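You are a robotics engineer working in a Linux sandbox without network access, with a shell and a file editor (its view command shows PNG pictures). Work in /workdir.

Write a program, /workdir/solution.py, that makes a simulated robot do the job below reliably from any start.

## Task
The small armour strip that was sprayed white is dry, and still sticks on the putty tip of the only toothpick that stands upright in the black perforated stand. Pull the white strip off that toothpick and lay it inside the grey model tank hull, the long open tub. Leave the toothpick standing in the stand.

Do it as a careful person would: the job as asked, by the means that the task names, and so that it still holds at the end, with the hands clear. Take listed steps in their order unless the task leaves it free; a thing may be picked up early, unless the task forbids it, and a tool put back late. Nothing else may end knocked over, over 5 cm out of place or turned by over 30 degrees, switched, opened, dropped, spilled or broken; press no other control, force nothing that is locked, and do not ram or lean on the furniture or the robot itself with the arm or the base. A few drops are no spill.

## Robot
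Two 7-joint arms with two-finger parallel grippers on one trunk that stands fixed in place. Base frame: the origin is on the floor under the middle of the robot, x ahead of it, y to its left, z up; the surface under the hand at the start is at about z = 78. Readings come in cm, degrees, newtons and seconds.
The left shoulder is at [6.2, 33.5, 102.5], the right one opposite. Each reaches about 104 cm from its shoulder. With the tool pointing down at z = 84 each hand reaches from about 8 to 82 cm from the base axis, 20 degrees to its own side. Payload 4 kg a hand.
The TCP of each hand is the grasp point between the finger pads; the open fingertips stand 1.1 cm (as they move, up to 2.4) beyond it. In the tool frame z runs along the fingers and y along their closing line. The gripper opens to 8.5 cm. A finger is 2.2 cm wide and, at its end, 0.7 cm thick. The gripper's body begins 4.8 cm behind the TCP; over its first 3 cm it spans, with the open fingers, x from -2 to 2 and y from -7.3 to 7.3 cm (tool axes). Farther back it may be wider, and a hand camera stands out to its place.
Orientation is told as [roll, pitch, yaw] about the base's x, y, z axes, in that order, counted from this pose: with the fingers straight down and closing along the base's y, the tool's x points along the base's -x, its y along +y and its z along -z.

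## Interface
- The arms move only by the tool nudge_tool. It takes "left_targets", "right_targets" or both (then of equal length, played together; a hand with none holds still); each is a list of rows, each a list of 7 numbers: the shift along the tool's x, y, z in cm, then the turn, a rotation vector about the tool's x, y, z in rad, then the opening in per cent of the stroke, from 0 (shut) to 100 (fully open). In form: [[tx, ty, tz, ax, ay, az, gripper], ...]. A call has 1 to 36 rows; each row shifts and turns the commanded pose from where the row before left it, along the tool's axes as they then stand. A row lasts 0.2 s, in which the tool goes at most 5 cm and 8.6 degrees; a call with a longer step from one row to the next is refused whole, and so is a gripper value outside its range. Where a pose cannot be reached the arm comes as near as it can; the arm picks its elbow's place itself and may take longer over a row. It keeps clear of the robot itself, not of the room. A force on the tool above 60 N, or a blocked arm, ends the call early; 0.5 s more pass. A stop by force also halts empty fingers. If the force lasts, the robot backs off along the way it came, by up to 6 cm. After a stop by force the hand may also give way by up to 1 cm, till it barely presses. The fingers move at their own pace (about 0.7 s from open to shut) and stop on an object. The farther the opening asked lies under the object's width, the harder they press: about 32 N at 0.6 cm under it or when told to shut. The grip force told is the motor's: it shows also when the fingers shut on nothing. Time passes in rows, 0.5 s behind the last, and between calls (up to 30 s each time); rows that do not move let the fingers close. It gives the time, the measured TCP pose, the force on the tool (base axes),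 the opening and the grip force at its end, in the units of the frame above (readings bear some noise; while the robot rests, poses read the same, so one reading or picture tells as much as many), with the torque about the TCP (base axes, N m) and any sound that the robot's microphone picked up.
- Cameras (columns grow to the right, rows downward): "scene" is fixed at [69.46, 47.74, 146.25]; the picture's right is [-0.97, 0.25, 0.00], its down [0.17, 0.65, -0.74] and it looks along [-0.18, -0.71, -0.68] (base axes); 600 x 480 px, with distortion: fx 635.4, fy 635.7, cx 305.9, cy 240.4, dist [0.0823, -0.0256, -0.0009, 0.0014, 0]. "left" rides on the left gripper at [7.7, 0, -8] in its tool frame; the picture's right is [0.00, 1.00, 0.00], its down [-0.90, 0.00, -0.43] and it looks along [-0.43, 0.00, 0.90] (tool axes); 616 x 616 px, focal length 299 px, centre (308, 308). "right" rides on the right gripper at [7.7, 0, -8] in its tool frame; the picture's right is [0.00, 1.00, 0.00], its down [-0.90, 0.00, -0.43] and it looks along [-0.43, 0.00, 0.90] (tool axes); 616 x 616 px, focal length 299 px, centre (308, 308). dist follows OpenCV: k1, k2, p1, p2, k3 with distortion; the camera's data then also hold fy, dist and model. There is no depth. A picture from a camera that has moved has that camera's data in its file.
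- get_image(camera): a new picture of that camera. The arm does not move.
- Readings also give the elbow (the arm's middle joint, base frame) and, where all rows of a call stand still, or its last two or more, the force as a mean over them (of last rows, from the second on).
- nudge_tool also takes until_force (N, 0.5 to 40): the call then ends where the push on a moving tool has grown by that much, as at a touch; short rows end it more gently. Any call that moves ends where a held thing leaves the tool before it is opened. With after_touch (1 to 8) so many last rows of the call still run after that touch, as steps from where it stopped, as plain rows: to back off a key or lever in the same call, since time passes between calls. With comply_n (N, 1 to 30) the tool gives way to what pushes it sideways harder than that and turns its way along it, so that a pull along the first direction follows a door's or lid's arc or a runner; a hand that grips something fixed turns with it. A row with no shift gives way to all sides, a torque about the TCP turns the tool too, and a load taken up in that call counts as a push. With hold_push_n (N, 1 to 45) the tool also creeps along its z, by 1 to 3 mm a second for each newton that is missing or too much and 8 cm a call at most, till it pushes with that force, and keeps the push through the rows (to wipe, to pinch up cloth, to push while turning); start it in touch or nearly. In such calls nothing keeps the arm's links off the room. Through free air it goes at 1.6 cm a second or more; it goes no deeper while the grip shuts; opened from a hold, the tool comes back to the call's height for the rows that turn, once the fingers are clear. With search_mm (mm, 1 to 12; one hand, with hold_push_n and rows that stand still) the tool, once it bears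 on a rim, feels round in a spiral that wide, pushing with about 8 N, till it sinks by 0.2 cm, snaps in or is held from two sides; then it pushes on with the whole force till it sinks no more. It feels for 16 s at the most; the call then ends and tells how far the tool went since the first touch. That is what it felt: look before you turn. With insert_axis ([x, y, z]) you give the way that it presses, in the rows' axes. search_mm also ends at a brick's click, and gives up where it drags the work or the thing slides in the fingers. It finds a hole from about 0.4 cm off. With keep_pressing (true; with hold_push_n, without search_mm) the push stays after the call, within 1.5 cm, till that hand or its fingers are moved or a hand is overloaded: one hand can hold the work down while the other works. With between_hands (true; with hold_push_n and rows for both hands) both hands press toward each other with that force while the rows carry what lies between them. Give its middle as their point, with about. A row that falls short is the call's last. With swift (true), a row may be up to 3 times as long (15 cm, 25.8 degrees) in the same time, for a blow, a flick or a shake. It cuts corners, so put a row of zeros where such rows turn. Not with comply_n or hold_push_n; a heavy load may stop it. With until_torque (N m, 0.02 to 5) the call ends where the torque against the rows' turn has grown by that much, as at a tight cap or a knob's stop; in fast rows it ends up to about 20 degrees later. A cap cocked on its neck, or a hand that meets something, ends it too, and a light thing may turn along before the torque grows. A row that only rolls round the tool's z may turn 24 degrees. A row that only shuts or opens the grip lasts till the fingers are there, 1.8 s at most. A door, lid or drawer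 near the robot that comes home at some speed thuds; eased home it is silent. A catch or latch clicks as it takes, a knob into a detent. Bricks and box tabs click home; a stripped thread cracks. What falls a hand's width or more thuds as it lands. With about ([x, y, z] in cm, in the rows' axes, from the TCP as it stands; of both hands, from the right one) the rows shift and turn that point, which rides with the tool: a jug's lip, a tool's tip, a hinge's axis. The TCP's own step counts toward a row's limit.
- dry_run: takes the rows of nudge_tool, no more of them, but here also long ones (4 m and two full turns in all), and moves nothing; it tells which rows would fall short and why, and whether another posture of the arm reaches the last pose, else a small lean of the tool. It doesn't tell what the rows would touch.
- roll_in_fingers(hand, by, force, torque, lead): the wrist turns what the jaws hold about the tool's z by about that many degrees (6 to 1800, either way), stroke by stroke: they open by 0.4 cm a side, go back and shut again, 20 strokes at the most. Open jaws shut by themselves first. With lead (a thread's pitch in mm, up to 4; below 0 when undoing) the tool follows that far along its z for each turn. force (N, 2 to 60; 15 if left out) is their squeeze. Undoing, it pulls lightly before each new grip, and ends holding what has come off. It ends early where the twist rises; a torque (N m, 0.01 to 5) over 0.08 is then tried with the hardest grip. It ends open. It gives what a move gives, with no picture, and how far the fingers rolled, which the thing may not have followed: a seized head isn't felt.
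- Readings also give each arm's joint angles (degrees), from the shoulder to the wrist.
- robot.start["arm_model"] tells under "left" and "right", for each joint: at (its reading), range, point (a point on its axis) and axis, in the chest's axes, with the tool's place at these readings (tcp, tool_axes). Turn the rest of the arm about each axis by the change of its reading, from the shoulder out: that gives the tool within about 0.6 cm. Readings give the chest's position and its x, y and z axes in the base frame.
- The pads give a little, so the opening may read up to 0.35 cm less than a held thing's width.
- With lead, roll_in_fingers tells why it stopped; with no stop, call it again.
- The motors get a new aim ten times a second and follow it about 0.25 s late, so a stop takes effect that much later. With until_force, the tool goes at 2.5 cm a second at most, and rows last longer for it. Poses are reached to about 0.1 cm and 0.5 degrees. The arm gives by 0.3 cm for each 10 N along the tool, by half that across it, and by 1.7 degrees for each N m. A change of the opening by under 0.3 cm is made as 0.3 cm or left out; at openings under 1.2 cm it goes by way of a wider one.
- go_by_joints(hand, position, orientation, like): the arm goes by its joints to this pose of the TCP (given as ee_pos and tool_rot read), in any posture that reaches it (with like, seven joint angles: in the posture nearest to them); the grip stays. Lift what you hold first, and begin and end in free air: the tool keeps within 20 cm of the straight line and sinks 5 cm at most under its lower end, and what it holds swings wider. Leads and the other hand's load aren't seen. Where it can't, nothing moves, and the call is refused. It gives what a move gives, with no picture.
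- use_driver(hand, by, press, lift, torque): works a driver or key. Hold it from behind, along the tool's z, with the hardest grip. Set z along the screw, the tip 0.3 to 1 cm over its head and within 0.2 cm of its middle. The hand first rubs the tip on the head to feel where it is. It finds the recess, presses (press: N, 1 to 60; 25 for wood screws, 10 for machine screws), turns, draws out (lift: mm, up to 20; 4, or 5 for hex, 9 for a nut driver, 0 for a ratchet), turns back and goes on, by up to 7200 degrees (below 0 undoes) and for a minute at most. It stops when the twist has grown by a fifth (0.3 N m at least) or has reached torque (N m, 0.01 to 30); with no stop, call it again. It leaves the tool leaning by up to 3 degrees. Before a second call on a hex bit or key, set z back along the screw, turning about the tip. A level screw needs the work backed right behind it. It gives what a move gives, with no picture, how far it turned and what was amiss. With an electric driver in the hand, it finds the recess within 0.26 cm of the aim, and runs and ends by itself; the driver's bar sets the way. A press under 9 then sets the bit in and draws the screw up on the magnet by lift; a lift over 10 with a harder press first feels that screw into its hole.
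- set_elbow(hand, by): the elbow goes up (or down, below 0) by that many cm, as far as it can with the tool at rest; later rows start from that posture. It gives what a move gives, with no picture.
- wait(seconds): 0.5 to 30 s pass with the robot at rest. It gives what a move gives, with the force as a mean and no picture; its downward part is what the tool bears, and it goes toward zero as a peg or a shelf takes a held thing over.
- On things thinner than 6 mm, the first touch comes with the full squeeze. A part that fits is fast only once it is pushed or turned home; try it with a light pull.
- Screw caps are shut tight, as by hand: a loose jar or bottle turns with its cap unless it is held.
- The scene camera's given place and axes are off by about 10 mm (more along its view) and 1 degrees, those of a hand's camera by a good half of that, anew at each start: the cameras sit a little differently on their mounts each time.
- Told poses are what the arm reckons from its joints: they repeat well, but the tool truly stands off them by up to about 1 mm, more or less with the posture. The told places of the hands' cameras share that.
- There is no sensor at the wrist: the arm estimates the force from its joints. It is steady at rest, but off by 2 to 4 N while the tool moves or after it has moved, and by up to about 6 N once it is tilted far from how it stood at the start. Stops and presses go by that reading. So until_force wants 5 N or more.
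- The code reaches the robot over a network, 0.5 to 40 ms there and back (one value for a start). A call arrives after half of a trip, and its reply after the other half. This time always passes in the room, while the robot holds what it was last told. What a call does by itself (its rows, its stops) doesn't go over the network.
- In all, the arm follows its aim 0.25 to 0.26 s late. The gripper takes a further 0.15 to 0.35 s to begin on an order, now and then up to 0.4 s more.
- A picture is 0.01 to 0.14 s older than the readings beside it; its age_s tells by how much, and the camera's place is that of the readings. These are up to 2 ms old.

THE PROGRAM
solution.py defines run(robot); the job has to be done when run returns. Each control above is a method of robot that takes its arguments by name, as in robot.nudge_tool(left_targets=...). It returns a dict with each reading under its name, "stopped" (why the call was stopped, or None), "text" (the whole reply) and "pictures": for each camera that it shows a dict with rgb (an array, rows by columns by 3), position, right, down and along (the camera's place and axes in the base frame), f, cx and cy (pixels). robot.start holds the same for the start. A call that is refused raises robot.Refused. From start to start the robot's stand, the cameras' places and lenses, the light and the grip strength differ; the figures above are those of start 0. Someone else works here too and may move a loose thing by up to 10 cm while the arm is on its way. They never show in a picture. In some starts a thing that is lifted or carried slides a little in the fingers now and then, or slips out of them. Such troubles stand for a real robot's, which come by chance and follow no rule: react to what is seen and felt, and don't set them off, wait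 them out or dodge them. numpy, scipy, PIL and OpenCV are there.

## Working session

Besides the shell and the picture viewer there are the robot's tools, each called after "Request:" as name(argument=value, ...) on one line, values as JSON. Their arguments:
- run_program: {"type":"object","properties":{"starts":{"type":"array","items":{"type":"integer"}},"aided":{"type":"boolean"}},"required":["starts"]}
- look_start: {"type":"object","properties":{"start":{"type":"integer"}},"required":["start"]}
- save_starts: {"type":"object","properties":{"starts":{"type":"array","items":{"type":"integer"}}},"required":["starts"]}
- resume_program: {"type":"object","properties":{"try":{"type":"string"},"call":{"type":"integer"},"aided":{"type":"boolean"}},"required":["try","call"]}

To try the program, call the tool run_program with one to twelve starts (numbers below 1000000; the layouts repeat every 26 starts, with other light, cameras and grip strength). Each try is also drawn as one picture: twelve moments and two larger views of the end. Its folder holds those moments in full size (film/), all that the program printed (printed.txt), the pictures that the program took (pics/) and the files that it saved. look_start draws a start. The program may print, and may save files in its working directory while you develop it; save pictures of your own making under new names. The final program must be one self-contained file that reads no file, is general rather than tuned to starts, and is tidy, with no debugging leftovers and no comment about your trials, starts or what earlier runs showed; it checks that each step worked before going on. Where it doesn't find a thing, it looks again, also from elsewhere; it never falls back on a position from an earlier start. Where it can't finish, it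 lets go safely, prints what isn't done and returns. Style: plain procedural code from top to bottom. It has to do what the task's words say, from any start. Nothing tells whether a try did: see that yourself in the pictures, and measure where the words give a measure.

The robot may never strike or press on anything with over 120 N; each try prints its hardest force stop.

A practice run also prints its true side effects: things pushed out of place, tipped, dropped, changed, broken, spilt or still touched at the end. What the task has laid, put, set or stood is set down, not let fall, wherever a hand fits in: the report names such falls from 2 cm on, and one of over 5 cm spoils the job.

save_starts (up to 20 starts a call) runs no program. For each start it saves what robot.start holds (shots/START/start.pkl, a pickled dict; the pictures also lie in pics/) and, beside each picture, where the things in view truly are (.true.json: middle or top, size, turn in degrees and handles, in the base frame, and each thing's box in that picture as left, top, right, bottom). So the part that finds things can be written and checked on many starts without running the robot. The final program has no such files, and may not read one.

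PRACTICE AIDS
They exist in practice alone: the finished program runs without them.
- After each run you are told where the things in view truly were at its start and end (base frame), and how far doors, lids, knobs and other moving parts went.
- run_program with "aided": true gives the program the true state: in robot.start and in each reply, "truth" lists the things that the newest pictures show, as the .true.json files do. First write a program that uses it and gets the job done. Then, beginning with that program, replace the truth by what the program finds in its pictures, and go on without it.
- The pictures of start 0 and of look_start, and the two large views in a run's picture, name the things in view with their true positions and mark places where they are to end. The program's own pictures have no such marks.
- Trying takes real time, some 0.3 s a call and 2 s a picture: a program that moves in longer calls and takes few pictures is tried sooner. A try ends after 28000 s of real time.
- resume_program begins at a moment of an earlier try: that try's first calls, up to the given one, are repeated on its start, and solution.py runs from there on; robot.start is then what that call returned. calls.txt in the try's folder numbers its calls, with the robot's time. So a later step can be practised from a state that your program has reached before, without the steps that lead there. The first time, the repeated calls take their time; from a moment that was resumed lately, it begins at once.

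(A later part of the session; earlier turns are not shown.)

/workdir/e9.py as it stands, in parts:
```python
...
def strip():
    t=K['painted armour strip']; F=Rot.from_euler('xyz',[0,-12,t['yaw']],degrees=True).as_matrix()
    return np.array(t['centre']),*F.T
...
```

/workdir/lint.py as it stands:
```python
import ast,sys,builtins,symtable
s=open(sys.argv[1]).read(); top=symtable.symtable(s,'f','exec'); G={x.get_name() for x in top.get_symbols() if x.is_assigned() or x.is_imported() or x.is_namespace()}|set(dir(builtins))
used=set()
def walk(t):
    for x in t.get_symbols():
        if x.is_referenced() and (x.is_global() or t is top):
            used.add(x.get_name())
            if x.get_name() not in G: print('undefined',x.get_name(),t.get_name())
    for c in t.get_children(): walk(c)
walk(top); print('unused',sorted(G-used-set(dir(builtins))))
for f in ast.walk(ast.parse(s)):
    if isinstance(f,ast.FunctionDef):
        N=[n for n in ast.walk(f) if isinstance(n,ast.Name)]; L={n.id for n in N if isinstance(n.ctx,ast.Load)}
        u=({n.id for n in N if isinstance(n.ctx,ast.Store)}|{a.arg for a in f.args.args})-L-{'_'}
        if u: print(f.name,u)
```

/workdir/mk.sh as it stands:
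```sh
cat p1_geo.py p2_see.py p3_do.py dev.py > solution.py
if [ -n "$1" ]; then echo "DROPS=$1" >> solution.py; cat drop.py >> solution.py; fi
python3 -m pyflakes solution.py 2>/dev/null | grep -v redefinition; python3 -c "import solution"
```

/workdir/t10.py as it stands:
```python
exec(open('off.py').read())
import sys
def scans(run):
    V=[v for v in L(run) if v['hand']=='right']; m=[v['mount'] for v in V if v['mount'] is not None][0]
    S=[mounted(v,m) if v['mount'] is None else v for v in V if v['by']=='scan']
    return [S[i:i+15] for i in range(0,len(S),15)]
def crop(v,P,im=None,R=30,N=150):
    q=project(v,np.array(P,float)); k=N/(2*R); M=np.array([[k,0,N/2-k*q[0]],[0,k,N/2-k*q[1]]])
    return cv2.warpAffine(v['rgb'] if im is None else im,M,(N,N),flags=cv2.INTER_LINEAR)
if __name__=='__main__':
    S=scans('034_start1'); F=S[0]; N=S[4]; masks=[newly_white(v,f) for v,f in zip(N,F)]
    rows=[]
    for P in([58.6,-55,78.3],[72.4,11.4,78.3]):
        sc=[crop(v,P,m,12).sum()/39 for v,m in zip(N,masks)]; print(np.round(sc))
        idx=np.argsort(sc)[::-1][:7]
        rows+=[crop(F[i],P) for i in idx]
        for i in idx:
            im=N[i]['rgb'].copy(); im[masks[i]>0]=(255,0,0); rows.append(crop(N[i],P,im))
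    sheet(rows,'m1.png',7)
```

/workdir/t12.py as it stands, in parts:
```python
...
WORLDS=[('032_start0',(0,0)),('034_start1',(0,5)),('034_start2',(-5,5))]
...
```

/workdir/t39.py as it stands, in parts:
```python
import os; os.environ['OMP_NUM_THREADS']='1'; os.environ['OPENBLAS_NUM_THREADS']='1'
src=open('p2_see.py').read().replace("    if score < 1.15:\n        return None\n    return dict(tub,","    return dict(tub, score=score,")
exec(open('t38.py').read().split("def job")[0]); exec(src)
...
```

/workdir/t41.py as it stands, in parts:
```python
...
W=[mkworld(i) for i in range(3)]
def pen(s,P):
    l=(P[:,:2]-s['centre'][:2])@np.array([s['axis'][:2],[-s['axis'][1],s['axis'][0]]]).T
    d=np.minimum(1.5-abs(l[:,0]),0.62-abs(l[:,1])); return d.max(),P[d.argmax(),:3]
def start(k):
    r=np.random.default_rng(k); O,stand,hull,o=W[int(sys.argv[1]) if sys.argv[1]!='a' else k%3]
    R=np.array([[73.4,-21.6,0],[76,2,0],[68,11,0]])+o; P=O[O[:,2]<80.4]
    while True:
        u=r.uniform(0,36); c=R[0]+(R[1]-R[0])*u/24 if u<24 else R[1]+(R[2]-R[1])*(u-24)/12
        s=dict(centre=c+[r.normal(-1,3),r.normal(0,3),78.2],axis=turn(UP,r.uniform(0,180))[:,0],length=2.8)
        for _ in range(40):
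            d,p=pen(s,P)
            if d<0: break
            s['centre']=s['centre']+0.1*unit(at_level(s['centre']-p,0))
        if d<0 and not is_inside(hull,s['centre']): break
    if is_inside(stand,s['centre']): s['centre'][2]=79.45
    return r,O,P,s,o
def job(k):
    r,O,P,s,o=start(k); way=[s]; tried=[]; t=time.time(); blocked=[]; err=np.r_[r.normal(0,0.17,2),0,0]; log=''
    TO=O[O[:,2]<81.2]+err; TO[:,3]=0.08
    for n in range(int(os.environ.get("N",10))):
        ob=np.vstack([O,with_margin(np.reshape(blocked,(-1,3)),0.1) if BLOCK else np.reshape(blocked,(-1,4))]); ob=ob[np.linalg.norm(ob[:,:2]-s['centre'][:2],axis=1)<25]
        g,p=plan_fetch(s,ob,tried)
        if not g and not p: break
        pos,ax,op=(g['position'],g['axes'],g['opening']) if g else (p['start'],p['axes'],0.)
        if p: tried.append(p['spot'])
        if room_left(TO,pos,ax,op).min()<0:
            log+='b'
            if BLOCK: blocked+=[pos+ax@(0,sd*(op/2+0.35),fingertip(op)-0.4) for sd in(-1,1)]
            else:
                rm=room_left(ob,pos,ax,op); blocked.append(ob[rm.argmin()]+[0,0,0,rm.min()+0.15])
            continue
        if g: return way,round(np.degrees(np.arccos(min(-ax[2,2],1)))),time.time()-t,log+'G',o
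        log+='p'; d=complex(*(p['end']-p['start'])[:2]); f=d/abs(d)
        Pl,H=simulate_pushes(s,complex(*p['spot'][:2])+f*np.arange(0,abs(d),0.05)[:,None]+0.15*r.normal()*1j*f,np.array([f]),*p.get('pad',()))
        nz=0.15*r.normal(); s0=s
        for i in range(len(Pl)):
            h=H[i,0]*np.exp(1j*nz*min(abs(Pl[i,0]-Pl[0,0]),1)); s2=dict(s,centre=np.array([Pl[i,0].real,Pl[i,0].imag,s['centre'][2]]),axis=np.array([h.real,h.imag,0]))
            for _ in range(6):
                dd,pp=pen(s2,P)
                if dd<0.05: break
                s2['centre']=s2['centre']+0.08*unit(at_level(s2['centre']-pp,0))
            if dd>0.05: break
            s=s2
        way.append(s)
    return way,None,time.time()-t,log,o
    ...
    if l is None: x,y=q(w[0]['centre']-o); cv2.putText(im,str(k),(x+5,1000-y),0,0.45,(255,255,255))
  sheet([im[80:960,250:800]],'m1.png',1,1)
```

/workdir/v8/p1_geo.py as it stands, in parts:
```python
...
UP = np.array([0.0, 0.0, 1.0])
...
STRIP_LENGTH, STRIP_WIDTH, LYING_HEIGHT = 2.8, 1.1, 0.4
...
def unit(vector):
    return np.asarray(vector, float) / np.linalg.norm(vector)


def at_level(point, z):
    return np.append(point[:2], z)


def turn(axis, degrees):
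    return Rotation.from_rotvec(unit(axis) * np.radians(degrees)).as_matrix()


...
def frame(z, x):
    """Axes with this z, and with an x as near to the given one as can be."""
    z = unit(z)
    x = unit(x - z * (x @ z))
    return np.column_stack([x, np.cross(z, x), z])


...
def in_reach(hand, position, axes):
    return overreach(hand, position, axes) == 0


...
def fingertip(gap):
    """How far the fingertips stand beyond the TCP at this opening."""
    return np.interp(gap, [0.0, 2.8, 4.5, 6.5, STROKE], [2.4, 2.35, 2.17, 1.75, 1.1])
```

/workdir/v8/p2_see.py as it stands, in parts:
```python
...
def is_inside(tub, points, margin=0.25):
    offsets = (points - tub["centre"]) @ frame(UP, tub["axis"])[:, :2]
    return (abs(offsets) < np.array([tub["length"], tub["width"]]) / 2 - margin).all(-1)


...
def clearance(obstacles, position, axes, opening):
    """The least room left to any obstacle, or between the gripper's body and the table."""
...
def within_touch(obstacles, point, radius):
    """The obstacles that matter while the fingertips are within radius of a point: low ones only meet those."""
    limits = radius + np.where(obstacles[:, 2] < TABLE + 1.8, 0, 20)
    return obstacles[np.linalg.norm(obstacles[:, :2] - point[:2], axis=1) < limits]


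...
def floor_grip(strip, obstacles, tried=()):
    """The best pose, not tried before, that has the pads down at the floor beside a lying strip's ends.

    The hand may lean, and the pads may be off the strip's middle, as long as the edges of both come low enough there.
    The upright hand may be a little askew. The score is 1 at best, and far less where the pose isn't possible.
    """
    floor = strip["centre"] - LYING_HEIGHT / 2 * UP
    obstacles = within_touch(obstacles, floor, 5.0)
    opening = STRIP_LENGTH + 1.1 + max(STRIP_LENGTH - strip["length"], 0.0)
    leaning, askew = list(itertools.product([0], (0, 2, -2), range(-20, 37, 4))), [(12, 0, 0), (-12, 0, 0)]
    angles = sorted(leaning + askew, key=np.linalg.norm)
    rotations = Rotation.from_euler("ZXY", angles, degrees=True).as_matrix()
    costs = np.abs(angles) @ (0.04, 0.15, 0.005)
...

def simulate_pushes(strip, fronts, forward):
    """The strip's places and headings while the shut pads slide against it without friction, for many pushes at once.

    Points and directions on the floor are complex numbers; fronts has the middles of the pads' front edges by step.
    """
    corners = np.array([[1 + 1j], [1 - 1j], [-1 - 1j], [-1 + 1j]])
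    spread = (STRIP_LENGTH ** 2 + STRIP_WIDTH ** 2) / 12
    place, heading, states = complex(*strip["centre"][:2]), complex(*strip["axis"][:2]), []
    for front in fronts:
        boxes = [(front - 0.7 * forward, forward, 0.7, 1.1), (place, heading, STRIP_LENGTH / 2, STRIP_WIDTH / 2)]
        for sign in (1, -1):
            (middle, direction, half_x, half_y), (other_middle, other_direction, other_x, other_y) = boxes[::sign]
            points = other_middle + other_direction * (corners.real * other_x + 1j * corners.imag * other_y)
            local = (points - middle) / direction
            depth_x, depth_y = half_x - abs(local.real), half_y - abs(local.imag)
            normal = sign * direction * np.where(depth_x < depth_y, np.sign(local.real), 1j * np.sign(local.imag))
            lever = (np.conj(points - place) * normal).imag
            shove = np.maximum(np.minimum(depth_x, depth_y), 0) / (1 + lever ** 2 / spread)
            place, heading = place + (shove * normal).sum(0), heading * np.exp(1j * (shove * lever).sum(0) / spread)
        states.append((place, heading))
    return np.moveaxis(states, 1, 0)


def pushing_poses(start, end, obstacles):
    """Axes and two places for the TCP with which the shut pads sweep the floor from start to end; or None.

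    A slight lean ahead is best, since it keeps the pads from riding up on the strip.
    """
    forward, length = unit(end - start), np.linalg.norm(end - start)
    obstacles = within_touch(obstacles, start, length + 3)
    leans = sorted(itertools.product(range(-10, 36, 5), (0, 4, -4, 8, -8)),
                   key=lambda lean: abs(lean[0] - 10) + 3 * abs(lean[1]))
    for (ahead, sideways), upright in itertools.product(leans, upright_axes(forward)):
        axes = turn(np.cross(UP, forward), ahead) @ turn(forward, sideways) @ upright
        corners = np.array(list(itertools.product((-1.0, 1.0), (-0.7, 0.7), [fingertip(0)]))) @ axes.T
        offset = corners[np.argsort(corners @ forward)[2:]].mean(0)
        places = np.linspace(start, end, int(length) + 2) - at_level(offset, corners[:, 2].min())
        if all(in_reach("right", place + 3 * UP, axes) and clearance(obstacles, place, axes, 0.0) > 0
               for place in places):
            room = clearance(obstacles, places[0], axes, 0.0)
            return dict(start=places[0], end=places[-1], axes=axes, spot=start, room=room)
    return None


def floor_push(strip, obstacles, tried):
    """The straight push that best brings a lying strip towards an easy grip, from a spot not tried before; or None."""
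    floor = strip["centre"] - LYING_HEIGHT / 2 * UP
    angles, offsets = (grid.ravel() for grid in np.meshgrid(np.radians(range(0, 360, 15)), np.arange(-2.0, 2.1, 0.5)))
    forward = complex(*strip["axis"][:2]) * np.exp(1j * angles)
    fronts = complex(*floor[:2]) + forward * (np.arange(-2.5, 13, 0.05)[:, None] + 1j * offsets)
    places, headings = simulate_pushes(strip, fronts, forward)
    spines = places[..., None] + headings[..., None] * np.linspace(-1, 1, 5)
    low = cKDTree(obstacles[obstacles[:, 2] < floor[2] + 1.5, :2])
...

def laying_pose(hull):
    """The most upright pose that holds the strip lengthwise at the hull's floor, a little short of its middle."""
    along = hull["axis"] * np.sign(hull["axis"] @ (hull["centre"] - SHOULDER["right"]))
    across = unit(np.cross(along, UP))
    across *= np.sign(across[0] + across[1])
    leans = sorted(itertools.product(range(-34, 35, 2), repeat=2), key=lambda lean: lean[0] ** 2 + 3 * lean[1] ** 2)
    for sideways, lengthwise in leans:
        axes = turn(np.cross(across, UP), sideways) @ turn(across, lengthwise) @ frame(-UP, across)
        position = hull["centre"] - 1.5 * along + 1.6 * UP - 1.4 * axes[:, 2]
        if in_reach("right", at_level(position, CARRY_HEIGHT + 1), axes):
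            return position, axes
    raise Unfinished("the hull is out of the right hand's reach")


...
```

View /workdir/m1.png

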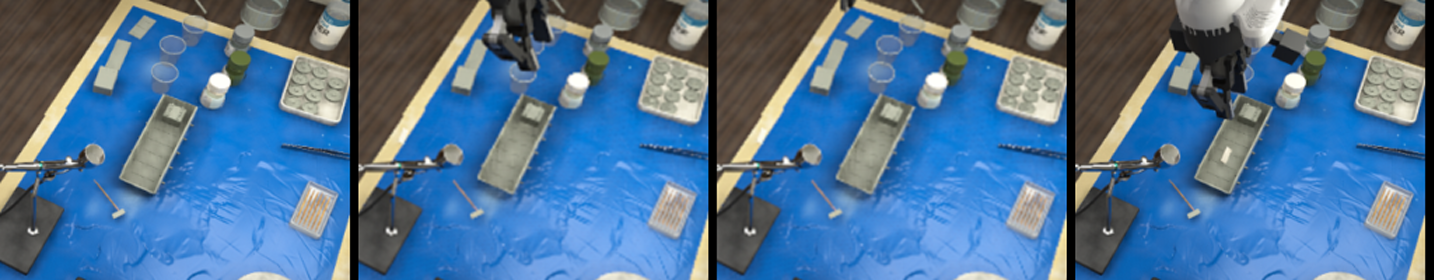

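```bash
cd /workdir && sed -n 1,30p t12.py | cut -c1-260; cat > t44.py <<'E'
src=open('t41.py').read()
exec(src[:src.index("def start(k)")])
SC=[scans(run)[0] for run,off in WORLDS[:3]]
O0S=[w[0][w[0][:,2]>79.05] for w in W]
def start(k):
    r=np.random.default_rng(k+1000); O,stand,hull,o=W[k%3]
    R=np.array([[73.4,-21.6,0],[76,2,0],[68,11,0]])+o; P=O[O[:,2]<80.4]; tree=cKDTree(P[:,:2])
    while True:
        u=r.uniform(2,36); c=R[0]+(R[1]-R[0])*u/24 if u<24 else R[1]+(R[2]-R[1])*(u-24)/12
        if r.uniform()<0.35: c=c+[r.normal(-1,2.5),r.normal(-1,2.5),0]
        else:
            d=turn(UP,r.normal(205,30))[:,0]; L=r.uniform(5,22); l0=L*(r.uniform(.4,1) if r.uniform()<.6 else 1)
            for l in np.arange(l0,L+.1,0.2):
                if tree.query((c+l*d)[:2])[0]<0.6: l-=r.uniform(0.3,2); break
            c=c+l*d
        s=dict(centre=c+[0,0,78.2],axis=turn(UP,r.uniform(0,180))[:,0],length=2.8)
        for _ in range(40):
            d,p=pen(s,P)
            if d<0: break
            s['centre']=s['centre']+0.1*unit(at_level(s['centre']-p,0))
        if d<0 and not is_inside(hull,s['centre']): break
    if is_inside(stand,s['centre']): s['centre'][2]=79.45
    q=s['centre']-o
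    if 53.8<q[0]<61.3 and -14.3<q[1]<-3.5: s['centre'][2]=79.0
    return r,O,P,s,o
exec(src[src.index("def job(k)"):].replace('im[80:960,250:800]','im[80:960,0:800]'))
E
time timeout 570 python3 t44.py a 120
```

```text
exec(open('t10.py').read().split("if __name__")[0])
exec(open('t2.py').read().split("if __name__")[0].split("\n",1)[1])
exec(open('p3_do.py').read())
import os
def world(run,off):
    if os.path.exists(f'/tmp/{run}.pkl'): return pickle.load(open(f'/tmp/{run}.pkl','rb'))
    S=scans(run)[0]; o=np.array([*off,0.])
    rig=dict(hull=dict(HULL,centre=np.array([68,12.4,78])+o,axis=np.array([0,1.,0])),blocked=[],toothpick=dict(top=np.array([74.2,-21.8,84.2])+o,foot=np.array([74.8,-22,79.6])+o))
    t=time.time(); O=map_obstacles(dict(rig,views=S)); print('map',round(time.time()-t,1))
    bg=np.median([topview(v,TABLE_MIDDLE,42,st=0.12) for v in S[5:12]],0).astype(np.uint8)
    pickle.dump((O,rig,bg,o),open(f'/tmp/{run}.pkl','wb')); return O,rig,bg,o
WORLDS=[('032_start0',(0,0)),('034_start1',(0,5)),('034_start2',(-5,5))]
q=lambda p:tuple(((p[:2]-TABLE_MIDDLE[:2]+42)/0.12).astype(int).tolist())
def rooms(poses,O):
    out=[]
    for (a,A),(b,B) in zip(poses,poses[1:]):
        r=Rotation.from_matrix(A.T@B).as_rotvec()
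        out.append(round(float(min(clearance(O,a+s*(b-a),A@Rotation.from_rotvec(s*r).as_matrix(),2.8) for s in np.linspace(0,1,15))),1))
    return out
if __name__=='__main__':
  ims=[]
  for run,off in WORLDS:
    O,rig,bg,o=world(run,off)
    pl,al=laying_pose(rig['hull']); goal=(at_level(pl,CARRY_HEIGHT),al)
    sl=np.radians(35); a0=frame(np.array([0,np.sin(sl),-np.cos(sl)]),UP); p0=np.array([73.4,-21.6,87.3])+o-1.85*a0[:,2]
    t=time.time(); R=carrying_route((p0,a0),goal,O); print(run,round(time.time()-t,1),[p.round(1).tolist() for p,a in R],R[1][1][:,2],rooms([(p0,a0)]+R,O),'tall',rooms([(p0,a0)]+R,O[O[:,2]>83.5]))
    im=draw(bg,O[:,:3],TABLE_MIDDLE,42,0.12)[::-1].copy()
    for (a,_),(b,_) in zip(R,R[1:]): cv2.line(im,q(a),q(b),(0,255,0),2)
    ims.append(im[::-1,170:])
  sheet(ims,'m1.png',3,0.85)
[('G', 44), ('pG', 37), ('bG', 2), ('ppG', 2), ('bbpG', 1), ('bpppG', 1), ('bpG', 1)]
stuck [(10, ''), (13, ''), (19, ''), (21, 'p'), (28, ''), (29, ''), (30, 'pp'), (33, ''), (34, ''), (35, ''), (42, ''), (44, ''), (45, 'p'), (54, ''), (56, ''), (58, ''), (65, 'b'), (68, ''), (70, 'p'), (72, ''), (73, ''), (74, 'p'), (75, ''), (81, ''), (91, ''), (93, 'pp'), (98, ''), (100, 'p'), (105, ''), (106, ''), (117, 'p'), (119, '')] 32 t [ 4.43 25.33 84.52]
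real	8m46.178s
user	17m4.349s
sys	0m1.181s
```

View /workdir/m1.png

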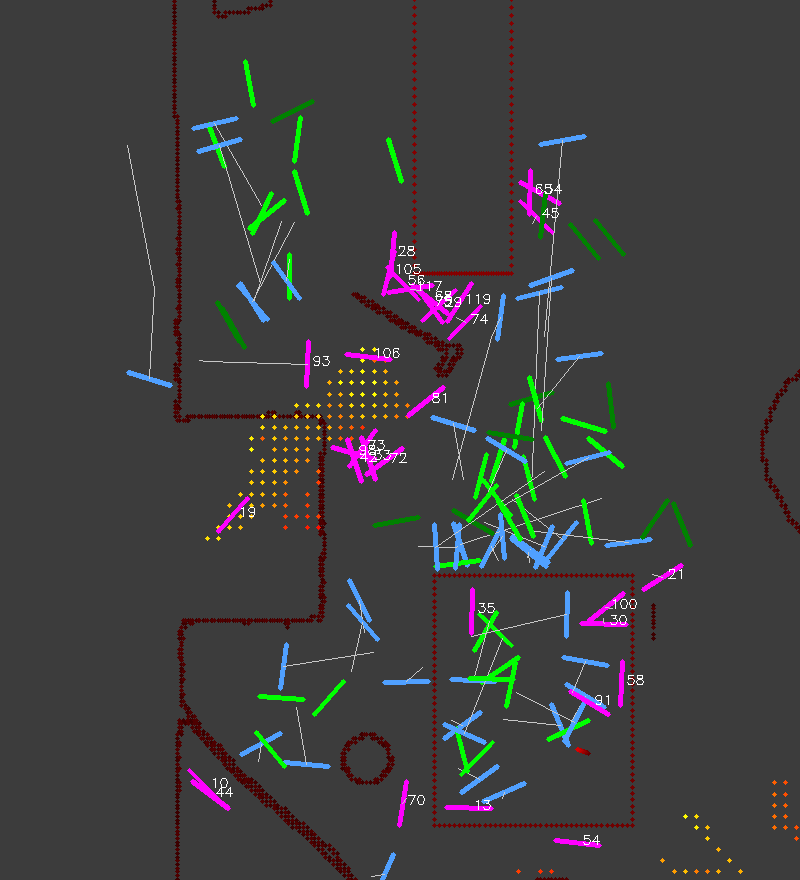

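```bash
cd /workdir && cat > var3.py <<'E'
def simulate_pushes(strip, fronts, forward, half_length=0.7, half_width=1.1):
    corners = np.array([[1 + 1j], [1 - 1j], [-1 - 1j], [-1 + 1j]])
    spread = (STRIP_LENGTH ** 2 + STRIP_WIDTH ** 2) / 12
    place, heading, states = complex(*strip["centre"][:2]), complex(*strip["axis"][:2]), []
    for front in fronts:
        boxes = [(front - half_length * forward, forward, half_length, half_width), (place, heading, STRIP_LENGTH / 2, STRIP_WIDTH / 2)]
        for sign in (1, -1):
            (middle, direction, half_x, half_y), (other_middle, other_direction, other_x, other_y) = boxes[::sign]
            points = other_middle + other_direction * (corners.real * other_x + 1j * corners.imag * other_y)
            local = (points - middle) / direction
            depth_x, depth_y = half_x - abs(local.real), half_y - abs(local.imag)
            normal = sign * direction * np.where(depth_x < depth_y, np.sign(local.real), 1j * np.sign(local.imag))
            lever = (np.conj(points - place) * normal).imag
            shove = np.maximum(np.minimum(depth_x, depth_y), 0) / (1 + lever ** 2 / spread)
            place, heading = place + (shove * normal).sum(0), heading * np.exp(1j * (shove * lever).sum(0) / spread)
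        states.append((place, heading))
    return np.moveaxis(states, 1, 0)

def upright_axes(closing):
    sides = np.cross(closing, UP), np.cross(UP, closing)
    return [frame(-UP, side) for side in sides if -100 < np.degrees(np.arctan2(side[1], side[0])) < 160]

def narrow_poses(start, end, obstacles):
    forward, length = unit(end - start), np.linalg.norm(end - start)
    obstacles = within_touch(obstacles, start, length + 5)
    leans = sorted(itertools.product((-50,-40,-30,-10,0,10,20,30,40,50), (0, 8, -8)),
                   key=lambda lean: abs(lean[0] - 10) + 3 * abs(lean[1]))
    for (ahead, sideways), upright in itertools.product(leans, upright_axes(np.cross(UP,forward))):
        axes = turn(np.cross(UP, forward), ahead) @ turn(forward, sideways) @ upright
        corners = np.array(list(itertools.product((-1.0, 1.0), (-0.7, 0.7), [fingertip(0)]))) @ axes.T
        offset = corners[np.argsort(corners @ forward)[2:] if ahead>-15 else np.argsort(corners[:,2])[:2]].mean(0)
        places = np.linspace(start, end, int(length) + 2) - at_level(offset, corners[:, 2].min())
        if all(in_reach("right", place + 3 * UP, axes) and clearance(obstacles, place, axes, 0.0) > 0
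               for place in places):
            room = clearance(obstacles, places[0], axes, 0.0)
            return dict(start=places[0], end=places[-1], axes=axes, spot=start, room=room, pad=(0.4,0.7))
    return None

import inspect
_src=open('p2_see.py').read(); _src=_src[_src.index('def floor_push'):_src.index('def laying_pose')]
exec(_src.replace('def floor_push','def narrow_push').replace('pushing_poses','narrow_poses').replace('fronts, forward)','fronts, forward, 0.4, 0.7)'))
def plan_fetch(s,ob,tried):
    g=floor_grip(s,ob,tried)
    return (g,None) if g['possible'] else (None,floor_push(s,ob,tried) or narrow_push(s,ob,tried))
E
S="[10,13,19,21,28,29,30,33,34,35,42,44,45,54,56,58,65,68,70,72,73,74,75,81,91,93,98,100,105,106,117,119]"; time timeout 570 python3 t44.py a "$S" var3.py
```

```text
[('ppG', 1), ('pG', 1)]
stuck [(10, ''), (13, ''), (19, ''), (21, 'pp'), (28, ''), (29, ''), (30, 'pp'), (33, ''), (34, 'p'), (35, ''), (42, ''), (44, ''), (45, 'p'), (54, ''), (56, ''), (58, ''), (65, 'b'), (68, 'p'), (72, ''), (73, ''), (74, 'p'), (75, ''), (81, ''), (91, ''), (93, 'pp'), (98, ''), (100, 'pp'), (106, ''), (117, 'p'), (119, '')] 30 t [ 7.12 21.72 33.86]
real	2m51.477s
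user	5m31.325s
sys	0m0.916s
```

View /workdir/m1.png

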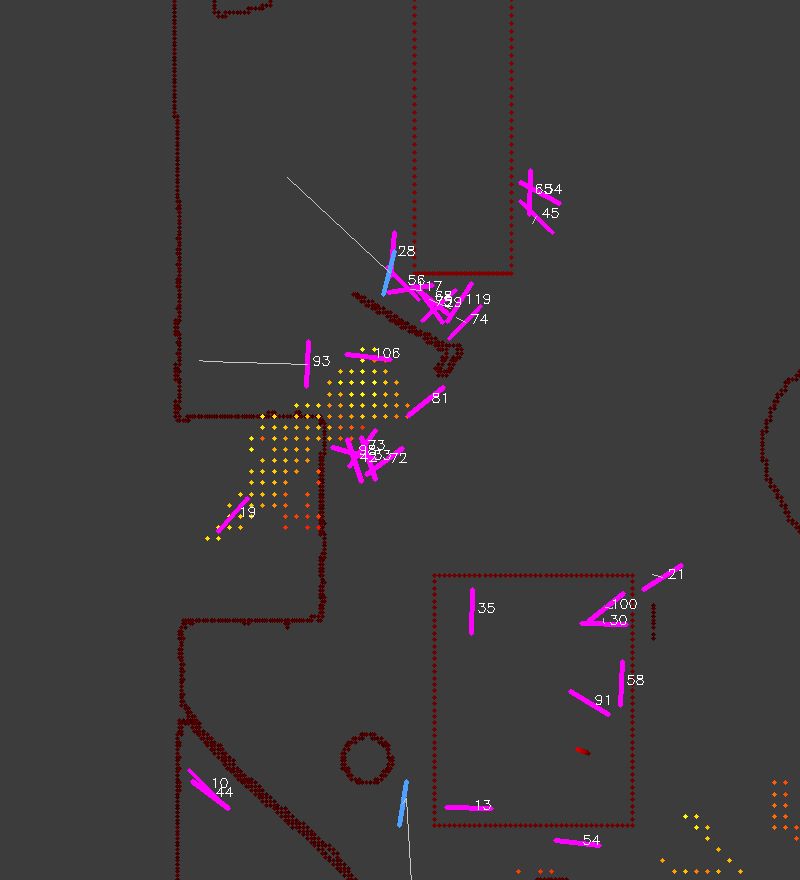

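```bash
cd /workdir && bash mk.sh "[(72,-10.3,83.2,0)]" && tail -3 solution.py | cut -c1-100
```

```text
    rise(rig,'right',102)
    move_leaning(rig,'right',np.append(p[:2],102),a); move_leaning(rig,'right',p,a)
    set_opening(rig,'right',4.0); raise Slipped()
```

Request:
run_program(starts=[52,53,54], aided=true)

```text
start 52: the program ran to its end; ended at 373 s after 233 calls; force stops 0; side effects: none; picture: runs/068_start52/film.png
truly, at the start (base frame, cm): toothpick with putty middle [74.5, -21.9, 81.3], turned -10.0 degrees; airbrush trigger middle [60.5, -4.7, 92.0], turned to -0.0 degrees (shut 0.0, open 22.0); airbrush middle [59.1, -5.5, 90.8], turned -134.0 degrees; airbrush needle stop middle [54.5, -10.5, 93.9], turned to 0.0 degrees (shut 0.0, open 270.0); model stowage box middle [56.0, 20.0, 79.0], turned -80.0 degrees; model tank hull middle [68.0, 12.4, 79.6], turned -90.0 degrees; mixing cup middle [64.0, 23.5, 80.0], turned -90.0 degrees; toothpick with putty middle [64.9, 1.1, 78.3], turned 59.0 degrees; long side armour plate middle [55.3, 26.9, 78.2], turned -84.0 degrees; small bent armour plate middle [67.4, -0.9, 78.5], turned 59.0 degrees; paint jar cap middle [72.0, 24.5, 82.6], turned -98.0 degrees; mixing cup middle [63.0, 29.5, 80.0], turned -90.0 degrees; airbrush holder middle [57.7, -8.6, 85.2], turned -90.0 degrees; paint jar middle [72.0, 24.5, 80.5], turned -98.0 degrees; paint jar cap middle [73.2, 30.3, 82.6], turned -86.0 degrees; short side armour plate middle [56.3, 34.7, 78.2], turned -98.0 degrees
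truly, at the end (base frame, cm): toothpick with putty middle [74.4, -22.0, 81.3], turned -17.0 degrees; model tank hull middle [68.0, 12.4, 79.6], turned -90.0 degrees; painted armour strip middle [67.5, 11.2, 78.5], turned -82.0 degrees; airbrush trigger middle [60.5, -4.7, 92.0], turned to -0.0 degrees (shut 0.0, open 22.0); airbrush middle [59.1, -5.5, 90.8], turned -134.0 degrees; toothpick with putty middle [64.9, 1.1, 78.3], turned 59.0 degrees; paint jar cap middle [72.0, 24.5, 82.6], turned -98.0 degrees; small bent armour plate middle [67.4, -0.9, 78.5], turned 59.0 degrees; mixing cup middle [64.0, 23.5, 80.0], turned -90.0 degrees; paint jar middle [72.0, 24.5, 80.5], turned -98.0 degrees; model stowage box middle [56.0, 20.0, 79.0], turned -80.0 degrees; paint jar cap middle [73.2, 30.3, 82.6], turned -86.0 degrees; mixing cup middle [63.0, 29.5, 80.0], turned -90.0 degrees; airbrush needle stop middle [54.5, -10.5, 93.9], turned to 0.0 degrees (shut 0.0, open 270.0); paint jar middle [73.2, 30.3, 80.5], turned -86.0 degrees; long side armour plate middle [55.3, 26.9, 78.2], turned -84.0 degrees
truly, parts that move: airbrush trigger turns from 0 (shut) to 22 (open) degrees: -0 at the start, -0 to -0 on the way, -0 at the end; airbrush needle stop turns from 0 (shut) to 270 (open) degrees: 0 at the start, 0 to 0 on the way, 0 at the end; pressure knob turns from 0 (shut) to 300 (open) degrees: 150 at the start, 150 to 150 on the way, 150 at the end; shaker cup slides from 0 (shut) to 4 (open) mm: -0 at the start, -0 to -0 on the way, -0 at the end; compressor switch turns from -12 (shut) to 12 (open) degrees: 12 at the start, 12 to 12 on the way, 12 at the end; turntable platter turns from 0 (shut) to 360 (open) degrees: 0 at the start, 0 to 0 on the way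, 0 at the end; extractor switch turns from -12 (shut) to 12 (open) degrees: -12 at the start, -12 to -12 on the way, -12 at the end
r 2.76 17.8; low 79.77 gap 0.39 F [ 2.6 -3.  -1.1]; l 0.21 17.4; 
t 167 [ 72.2 -10.8  78.2] 83 2.7; true []; by [-3.7 -1.5]; push lean [ -0. -10.] dz 0.0 True; 
t 247 [ 69.7 -11.6  78.2] 90 2.8; true []; by [-6.  0.]; push lean [ -8. -10.] dz 0.04 True; 
t 328 [ 64.8 -11.6  78.2] 84 2.7; true []; grip lean [0. 0.] dz 0.14 True; r 2.79 18.9; route [ 78 -12  85] [68 11 85]; YYThe strip lies in the hull.

start 53: the program ran to its end; ended at 214 s after 143 calls; force stops 0; side effects: none; picture: runs/068_start53/film.png
truly, at the start (base frame, cm): toothpick with putty middle [74.5, -16.9, 81.3], turned -10.0 degrees; airbrush needle stop middle [54.5, -5.5, 93.9], turned to 0.0 degrees (shut 0.0, open 270.0); braided air hose middle [57.3, -28.0, 79.9]; airbrush trigger middle [60.5, 0.3, 92.0], turned to -0.0 degrees (shut 0.0, open 22.0); airbrush middle [59.1, -0.5, 90.8], turned -134.0 degrees; airbrush cup lid middle [63.0, -17.5, 78.5], turned -90.0 degrees; model stowage box middle [56.0, 25.0, 79.0], turned -80.0 degrees; painted armour strip middle [73.4, -16.6, 84.3], turned -10.0 degrees; spray-out pot middle [73.0, -28.0, 82.3], turned -90.0 degrees; long side armour plate middle [55.3, 31.9, 78.2], turned -84.0 degrees; airbrush holder middle [57.7, -3.6, 85.2], turned -90.0 degrees; mixing cup middle [64.0, 28.5, 80.0], turned -90.0 degrees; pressure knob middle [64.5, -58.0, 91.6], turned to 150.0 degrees (shut 0.0, open 300.0); perforated parts stand middle [72.0, -14.4, 79.2], turned -90.0 degrees; toothpick with putty middle [64.9, 6.1, 78.3], turned 59.0 degrees; model tank hull middle [68.0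, 17.4, 79.6], turned -90.0 degrees
truly, at the end (base frame, cm): toothpick with putty middle [74.5, -16.9, 81.3], turned -10.0 degrees; painted armour strip middle [68.8, 15.6, 78.5], turned 101.0 degrees; model tank hull middle [68.1, 17.5, 79.6], turned -90.0 degrees; airbrush trigger middle [60.5, 0.3, 92.0], turned to -0.0 degrees (shut 0.0, open 22.0); airbrush middle [59.1, -0.5, 90.8], turned -134.0 degrees; toothpick with putty middle [64.9, 6.1, 78.3], turned 59.0 degrees; small bent armour plate middle [67.4, 4.1, 78.5], turned 59.0 degrees; paint jar cap middle [72.0, 29.5, 82.6], turned -98.0 degrees; mixing cup middle [64.0, 28.5, 80.0], turned -90.0 degrees; model stowage box middle [56.0, 25.0, 79.0], turned -80.0 degrees; paint jar middle [72.0, 29.5, 80.5], turned -98.0 degrees; airbrush needle stop middle [54.5, -5.5, 93.9], turned to 0.0 degrees (shut 0.0, open 270.0); mixing cup middle [63.0, 34.5, 80.0], turned -90.0 degrees; paint jar cap middle [73.2, 35.3, 82.6], turned -86.0 degrees; long side armour plate middle [55.3, 31.9, 78.2], turned -84.0 degrees; airbrush holder middle [57.7, -3.6, 85.2], turned -90.0 degrees
truly, parts that move: airbrush needle stop turns from 0 (shut) to 270 (open) degrees: 0 at the start, 0 to 0 on the way, 0 at the end; airbrush trigger turns from 0 (shut) to 22 (open) degrees: -0 at the start, -0 to -0 on the way, -0 at the end; pressure knob turns from 0 (shut) to 300 (open) degrees: 150 at the start, 150 to 150 on the way, 150 at the end; compressor switch turns from -12 (shut) to 12 (open) degrees: 12 at the start, 12 to 12 on the way, 12 at the end; shaker cup slides from 0 (shut) to 4 (open) mm: -0 at the start, -0 to -0 on the way, -0 at the end; turntable platter turns from 0 (shut) to 360 (open) degrees: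 0 at the start, 0 to 0 on the way, 0 at the end; extractor switch turns from -12 (shut) to 12 (open) degrees: -12 at the start, -12 to -12 on the way, -12 at the end
r 2.77 21.0; low 79.66 gap 0.42 F [-2.  -3.1  2. ]; l 0.18 36.9; 
t 167 [70.5 -4.8 78.2] 12 3.0; true [([70.4, -5.0, 78.2], 12.0)]; grip lean [ 0. -2.] dz 0.14 True; r 2.77 17.1; route [78  6 85] [68 16 85]; YYThe strip lies in the hull.

start 54: the program ran to its end; ended at 260 s after 171 calls; force stops 0; side effects: none; picture: runs/068_start54/film.png
truly, at the start (base frame, cm): toothpick with putty middle [69.5, -16.9, 81.3], turned -10.0 degrees; airbrush trigger middle [55.5, 0.4, 92.0], turned to -0.0 degrees (shut 0.0, open 22.0); airbrush needle stop middle [49.5, -5.5, 93.9], turned to 0.0 degrees (shut 0.0, open 270.0); airbrush middle [54.1, -0.5, 90.8], turned -134.0 degrees; braided air hose middle [52.3, -28.0, 79.9]; model stowage box middle [51.0, 25.0, 79.0], turned -80.0 degrees; model tank hull middle [63.0, 17.4, 79.6], turned -90.0 degrees; mixing cup middle [59.0, 28.5, 80.0], turned -90.0 degrees; airbrush cup lid middle [58.0, -17.5, 78.5], turned -90.0 degrees; painted armour strip middle [68.4, -16.6, 84.3], turned -10.0 degrees; paint jar cap middle [67.0, 29.5, 82.6], turned -98.0 degrees; toothpick with putty middle [59.9, 6.1, 78.3], turned 59.0 degrees; long side armour plate middle [50.3, 31.9, 78.2], turned -84.0 degrees; spray-out pot middle [68.0, -28.0, 82.3], turned -90.0 degrees; small bent armour plate middle [62.4, 4.1, 78.5], turned 59.0 degrees; mixing cup middle [58.0, 34.5, 80.0], turned -90.0 degrees
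truly, at the end (base frame, cm): toothpick with putty middle [69.5, -16.9, 81.3], turned -11.0 degrees; airbrush trigger middle [55.5, 0.4, 92.0], turned to -0.0 degrees (shut 0.0, open 22.0); airbrush middle [54.1, -0.5, 90.8], turned -134.0 degrees; model tank hull middle [63.0, 17.4, 79.6], turned -90.0 degrees; paint jar cap middle [67.0, 29.5, 82.6], turned -98.0 degrees; airbrush needle stop middle [49.5, -5.5, 93.9], turned to 0.0 degrees (shut 0.0, open 270.0); small bent armour plate middle [62.4, 4.1, 78.5], turned 59.0 degrees; toothpick with putty middle [59.9, 6.1, 78.3], turned 59.0 degrees; paint jar middle [67.0, 29.5, 80.5], turned -98.0 degrees; mixing cup middle [59.0, 28.5, 80.0], turned -90.0 degrees; paint jar cap middle [68.2, 35.3, 82.6], turned -86.0 degrees; toothpick middle [83.7, 17.6, 78.6], turned -4.0 degrees; toothpick middle [84.2, 17.5, 78.6], turned -4.0 degrees; toothpick middle [84.7, 17.5, 78.6], turned -4.0 degrees; toothpick middle [85.2, 17.5, 78.6], turned -4.0 degrees; toothpick tray middle [85.0, 17.5, 78.6], turned -94.0 degrees
truly, parts that move: airbrush trigger turns from 0 (shut) to 22 (open) degrees: -0 at the start, -0 to -0 on the way, -0 at the end; airbrush needle stop turns from 0 (shut) to 270 (open) degrees: 0 at the start, 0 to 0 on the way, 0 at the end; pressure knob turns from 0 (shut) to 300 (open) degrees: 150 at the start, 150 to 150 on the way, 150 at the end; shaker cup slides from 0 (shut) to 4 (open) mm: -0 at the start, -0 to -0 on the way, -0 at the end; compressor switch turns from -12 (shut) to 12 (open) degrees: 12 at the start, 12 to 12 on the way, 12 at the end; turntable platter turns from 0 (shut) to 360 (open) degrees: 0 at the start, 0 to 0 on the way, 0 at the end; extractor switch turns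 from -12 (shut) to 12 (open) degrees: -12 at the start, -12 to -12 on the way, -12 at the end
r 2.75 19.9; low 79.74 gap 0.5 F [1.9 1.1 2.4]; l 0.2 28.9; 
t 163 [66.5 -6.  78.2] 104 2.9; true []; by [8.3 2. ]; push lean [  0. -10.] dz 0.0 True; 
t 247 [79.3 -3.2 78.2] 114 2.8; true []; Not done: the strip isn't laid in the hull; it fell to [79. -3. 78.], where the hand can't get at it.
```

View /workdir/runs/068_start54/film.png

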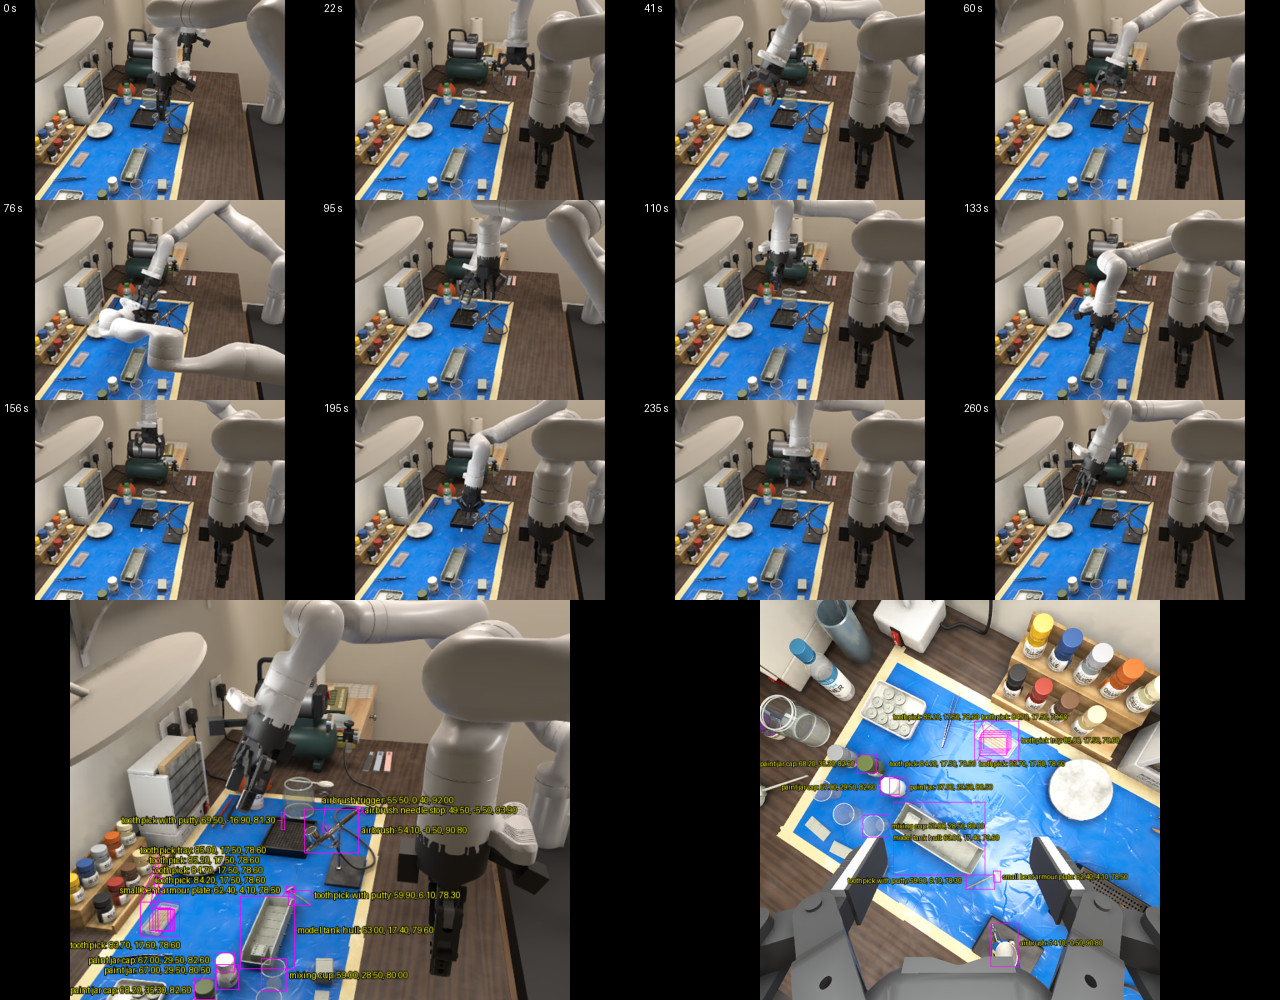

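```bash
cd /workdir && cp v8/solution.py solution.py && sed -n 122,140p runs/068_start54/calls.txt | awk '{printf "%s:%s%s ", $1,$2,substr($4,1,1)}'; echo; python3 - <<'E'
import glob,re,numpy as np
# planned push vs. what the strip then did, over all practice runs
for f in sorted(glob.glob('/workdir/runs/*/printed.txt')):
    L=open(f).read().split('\n')
    for a,b in zip(L,L[1:]):
        m=re.search(r't \d+ \[([^\]]*)\] (\d+).*by \[([^\]]*)\]; push lean \[([^\]]*)\] dz (\S+) True',a); n=re.search(r't \d+ \[([^\]]*)\] (\d+)',b)
        if m and n:
            v=lambda s:np.array(s.split(),float); d=v(m.group(3)); mv=(v(n.group(1))-v(m.group(1)))[:2]; u=d/np.linalg.norm(d)
            print(f.split('/')[-2],'len %.1f went %.1f side %.1f'%(np.linalg.norm(d),mv@u,mv[1]*u[0]-mv[0]*u[1]),'lean',v(m.group(4)),'z',v(m.group(1))[2])
E
```

```text
122:163.0g 123:168.0g 124:183.9n 125:187.8n 126:192.0n 127:195.1n 128:197.4n 129:200.7n 130:208.4n 131:210.5n 132:211.4n 133:212.5n 134:213.6n 135:214.9n 136:216.2n 137:218.2n 138:222.1n 139:225.4n 140:225.4g 
037_start0 len 6.0 went 5.2 side 0.0 lean [ -7. -25.] z 78.2
037_start0 len 8.5 went 6.6 side 0.5 lean [  0. -15.] z 78.2
037_start0 len 8.5 went 7.0 side 0.0 lean [  0. -15.] z 78.2
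037_start0 len 6.0 went 5.1 side -1.1 lean [ -0. -15.] z 78.4
037_start4 len 4.0 went 0.1 side -0.2 lean [  7. -35.] z 78.2
037_start4 len 4.0 went 2.4 side -0.1 lean [ 14. -30.] z 78.3
040_start3 len 8.5 went 7.3 side -1.7 lean [  0. -20.] z 78.2
040_start3 len 11.5 went 4.0 side 0.4 lean [  7. -35.] z 78.2
040_start3 len 11.5 went 9.7 side -0.4 lean [  7. -30.] z 78.8
040_start3 len 6.0 went 5.0 side 0.1 lean [  0. -20.] z 78.2
040_start3 len 8.5 went 0.0 side -0.0 lean [-13.  35.] z 78.2
040_start7 len 11.5 went 6.0 side 1.8 lean [ -7. -25.] z 78.2
040_start7 len 6.0 went 3.1 side -0.7 lean [-14. -30.] z 78.2
040_start7 len 4.0 went 1.6 side -0.6 lean [ -7. -25.] z 78.2
040_start7 len 2.5 went 1.3 side -1.0 lean [-13. -35.] z 78.2
040_start7 len 1.5 went 0.0 side 0.0 lean [-15. -20.] z 78.2
040_start7 len 1.5 went 0.0 side 0.0 lean [-15. -20.] z 78.2
040_start7 len 4.0 went 0.8 side 0.1 lean [  7. -35.] z 78.2
040_start7 len 2.5 went 2.5 side 0.8 lean [  7. -35.] z 78.2
040_start7 len 8.5 went 0.4 side 1.1 lean [ -7. -25.] z 78.2
040_start7 len 6.0 went 0.1 side 0.1 lean [-14. -30.] z 78.2
040_start7 len 6.0 went 2.3 side 0.5 lean [ 15. -20.] z 78.2
040_start7 len 6.0 went -2.6 side -11.4 lean [  0. -20.] z 78.2
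042_start6 len 11.5 went 2.4 side -0.2 lean [  7. -30.] z 78.5
042_start6 len 11.5 went 4.5 side 0.7 lean [ -0. -35.] z 78.5
042_start6 len 11.5 went 6.0 side 1.1 lean [ -0. -25.] z 78.3
044_start5 len 4.0 went 2.2 side 0.2 lean [ 0. 20.] z 78.3
044_start5 len 8.5 went 6.7 side 1.0 lean [ -0. -15.] z 78.3
044_start9 len 11.5 went 8.4 side 1.6 lean [  0. -30.] z 78.2
044_start9 len 8.5 went 3.4 side -0.1 lean [  3. -30.] z 78.4
050_start1 len 6.0 went 6.2 side 0.0 lean [ -4. -15.] z 78.2
050_start1 len 4.0 went 1.7 side -0.6 lean [ -0. -15.] z 78.2
050_start1 len 2.5 went 3.6 side 0.7 lean [  0. -25.] z 78.9
050_start1 len 1.5 went 0.2 side -0.2 lean [ 4. -0.] z 78.2
050_start1 len 1.6 went 0.3 side 0.0 lean [-0. -5.] z 78.2
051_start0 len 11.5 went 10.1 side -0.6 lean [  4. -20.] z 78.2
051_start0 len 8.5 went 0.6 side -0.6 lean [  7. -25.] z 78.2
051_start0 len 11.5 went 0.3 side -0.0 lean [  0. -35.] z 78.2
051_start0 len 8.5 went 0.8 side -0.8 lean [  4. -20.] z 78.2
051_start0 len 1.5 went 0.6 side -0.0 lean [-4. 15.] z 78.2
051_start0 len 1.5 went 0.1 side -0.2 lean [  0. -15.] z 78.2
051_start0 len 1.5 went 0.2 side 0.4 lean [ 8. -5.] z 78.2
051_start1 len 1.5 went 0.8 side -0.2 lean [ 4. -0.] z 79.7
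051_start1 len 1.5 went 0.6 side 0.1 lean [0. 0.] z 79.3
051_start1 len 1.5 went 0.9 side -0.2 lean [-0.  5.] z 79.2
051_start5 len 11.5 went 7.3 side -1.3 lean [ -3. -30.] z 78.2
052_start10 len 4.0 went 7.7 side -2.2 lean [0. 0.] z 79.4
052_start3 len 4.0 went 17.9 side -7.9 lean [-3. 30.] z 79.3
052_start7 len 4.0 went 2.4 side -0.1 lean [ 8. -0.] z 78.2
052_start9 len 4.0 went 3.5 side -0.1 lean [ 8. 15.] z 79.3
052_start9 len 4.0 went 3.2 side 0.3 lean [0. 0.] z 79.3
065_start50 len 2.5 went 1.8 side 0.2 lean [ 4. 10.] z 78.2
068_start52 len 4.0 went 2.6 side -0.2 lean [ -0. -10.] z 78.2
068_start52 len 6.0 went 4.9 side 0.0 lean [ -8. -10.] z 78.2
068_start54 len 8.5 went 13.1 side -0.3 lean [  0. -10.] z 78.2
```

```bash
cd /workdir && cmp solution.py runs/067_start52/solution.py && echo same && python3 lint.py solution.py; grep -n -i "open(\|pickle\|truth\|DROP\|debug" solution.py; grep -n "print(" solution.py; wc -l solution.py
```

```text
same
unused ['run']
1305:        print("The strip lies in the hull." if rig["set down"] else "The strip slipped and fell into the hull.")
1308:        print(f"Not done: the strip {rig['state']}; {reason}.")
1310:        print("Not done: the toothpick wasn't seen standing after the pull.")
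1310 solution.py
```

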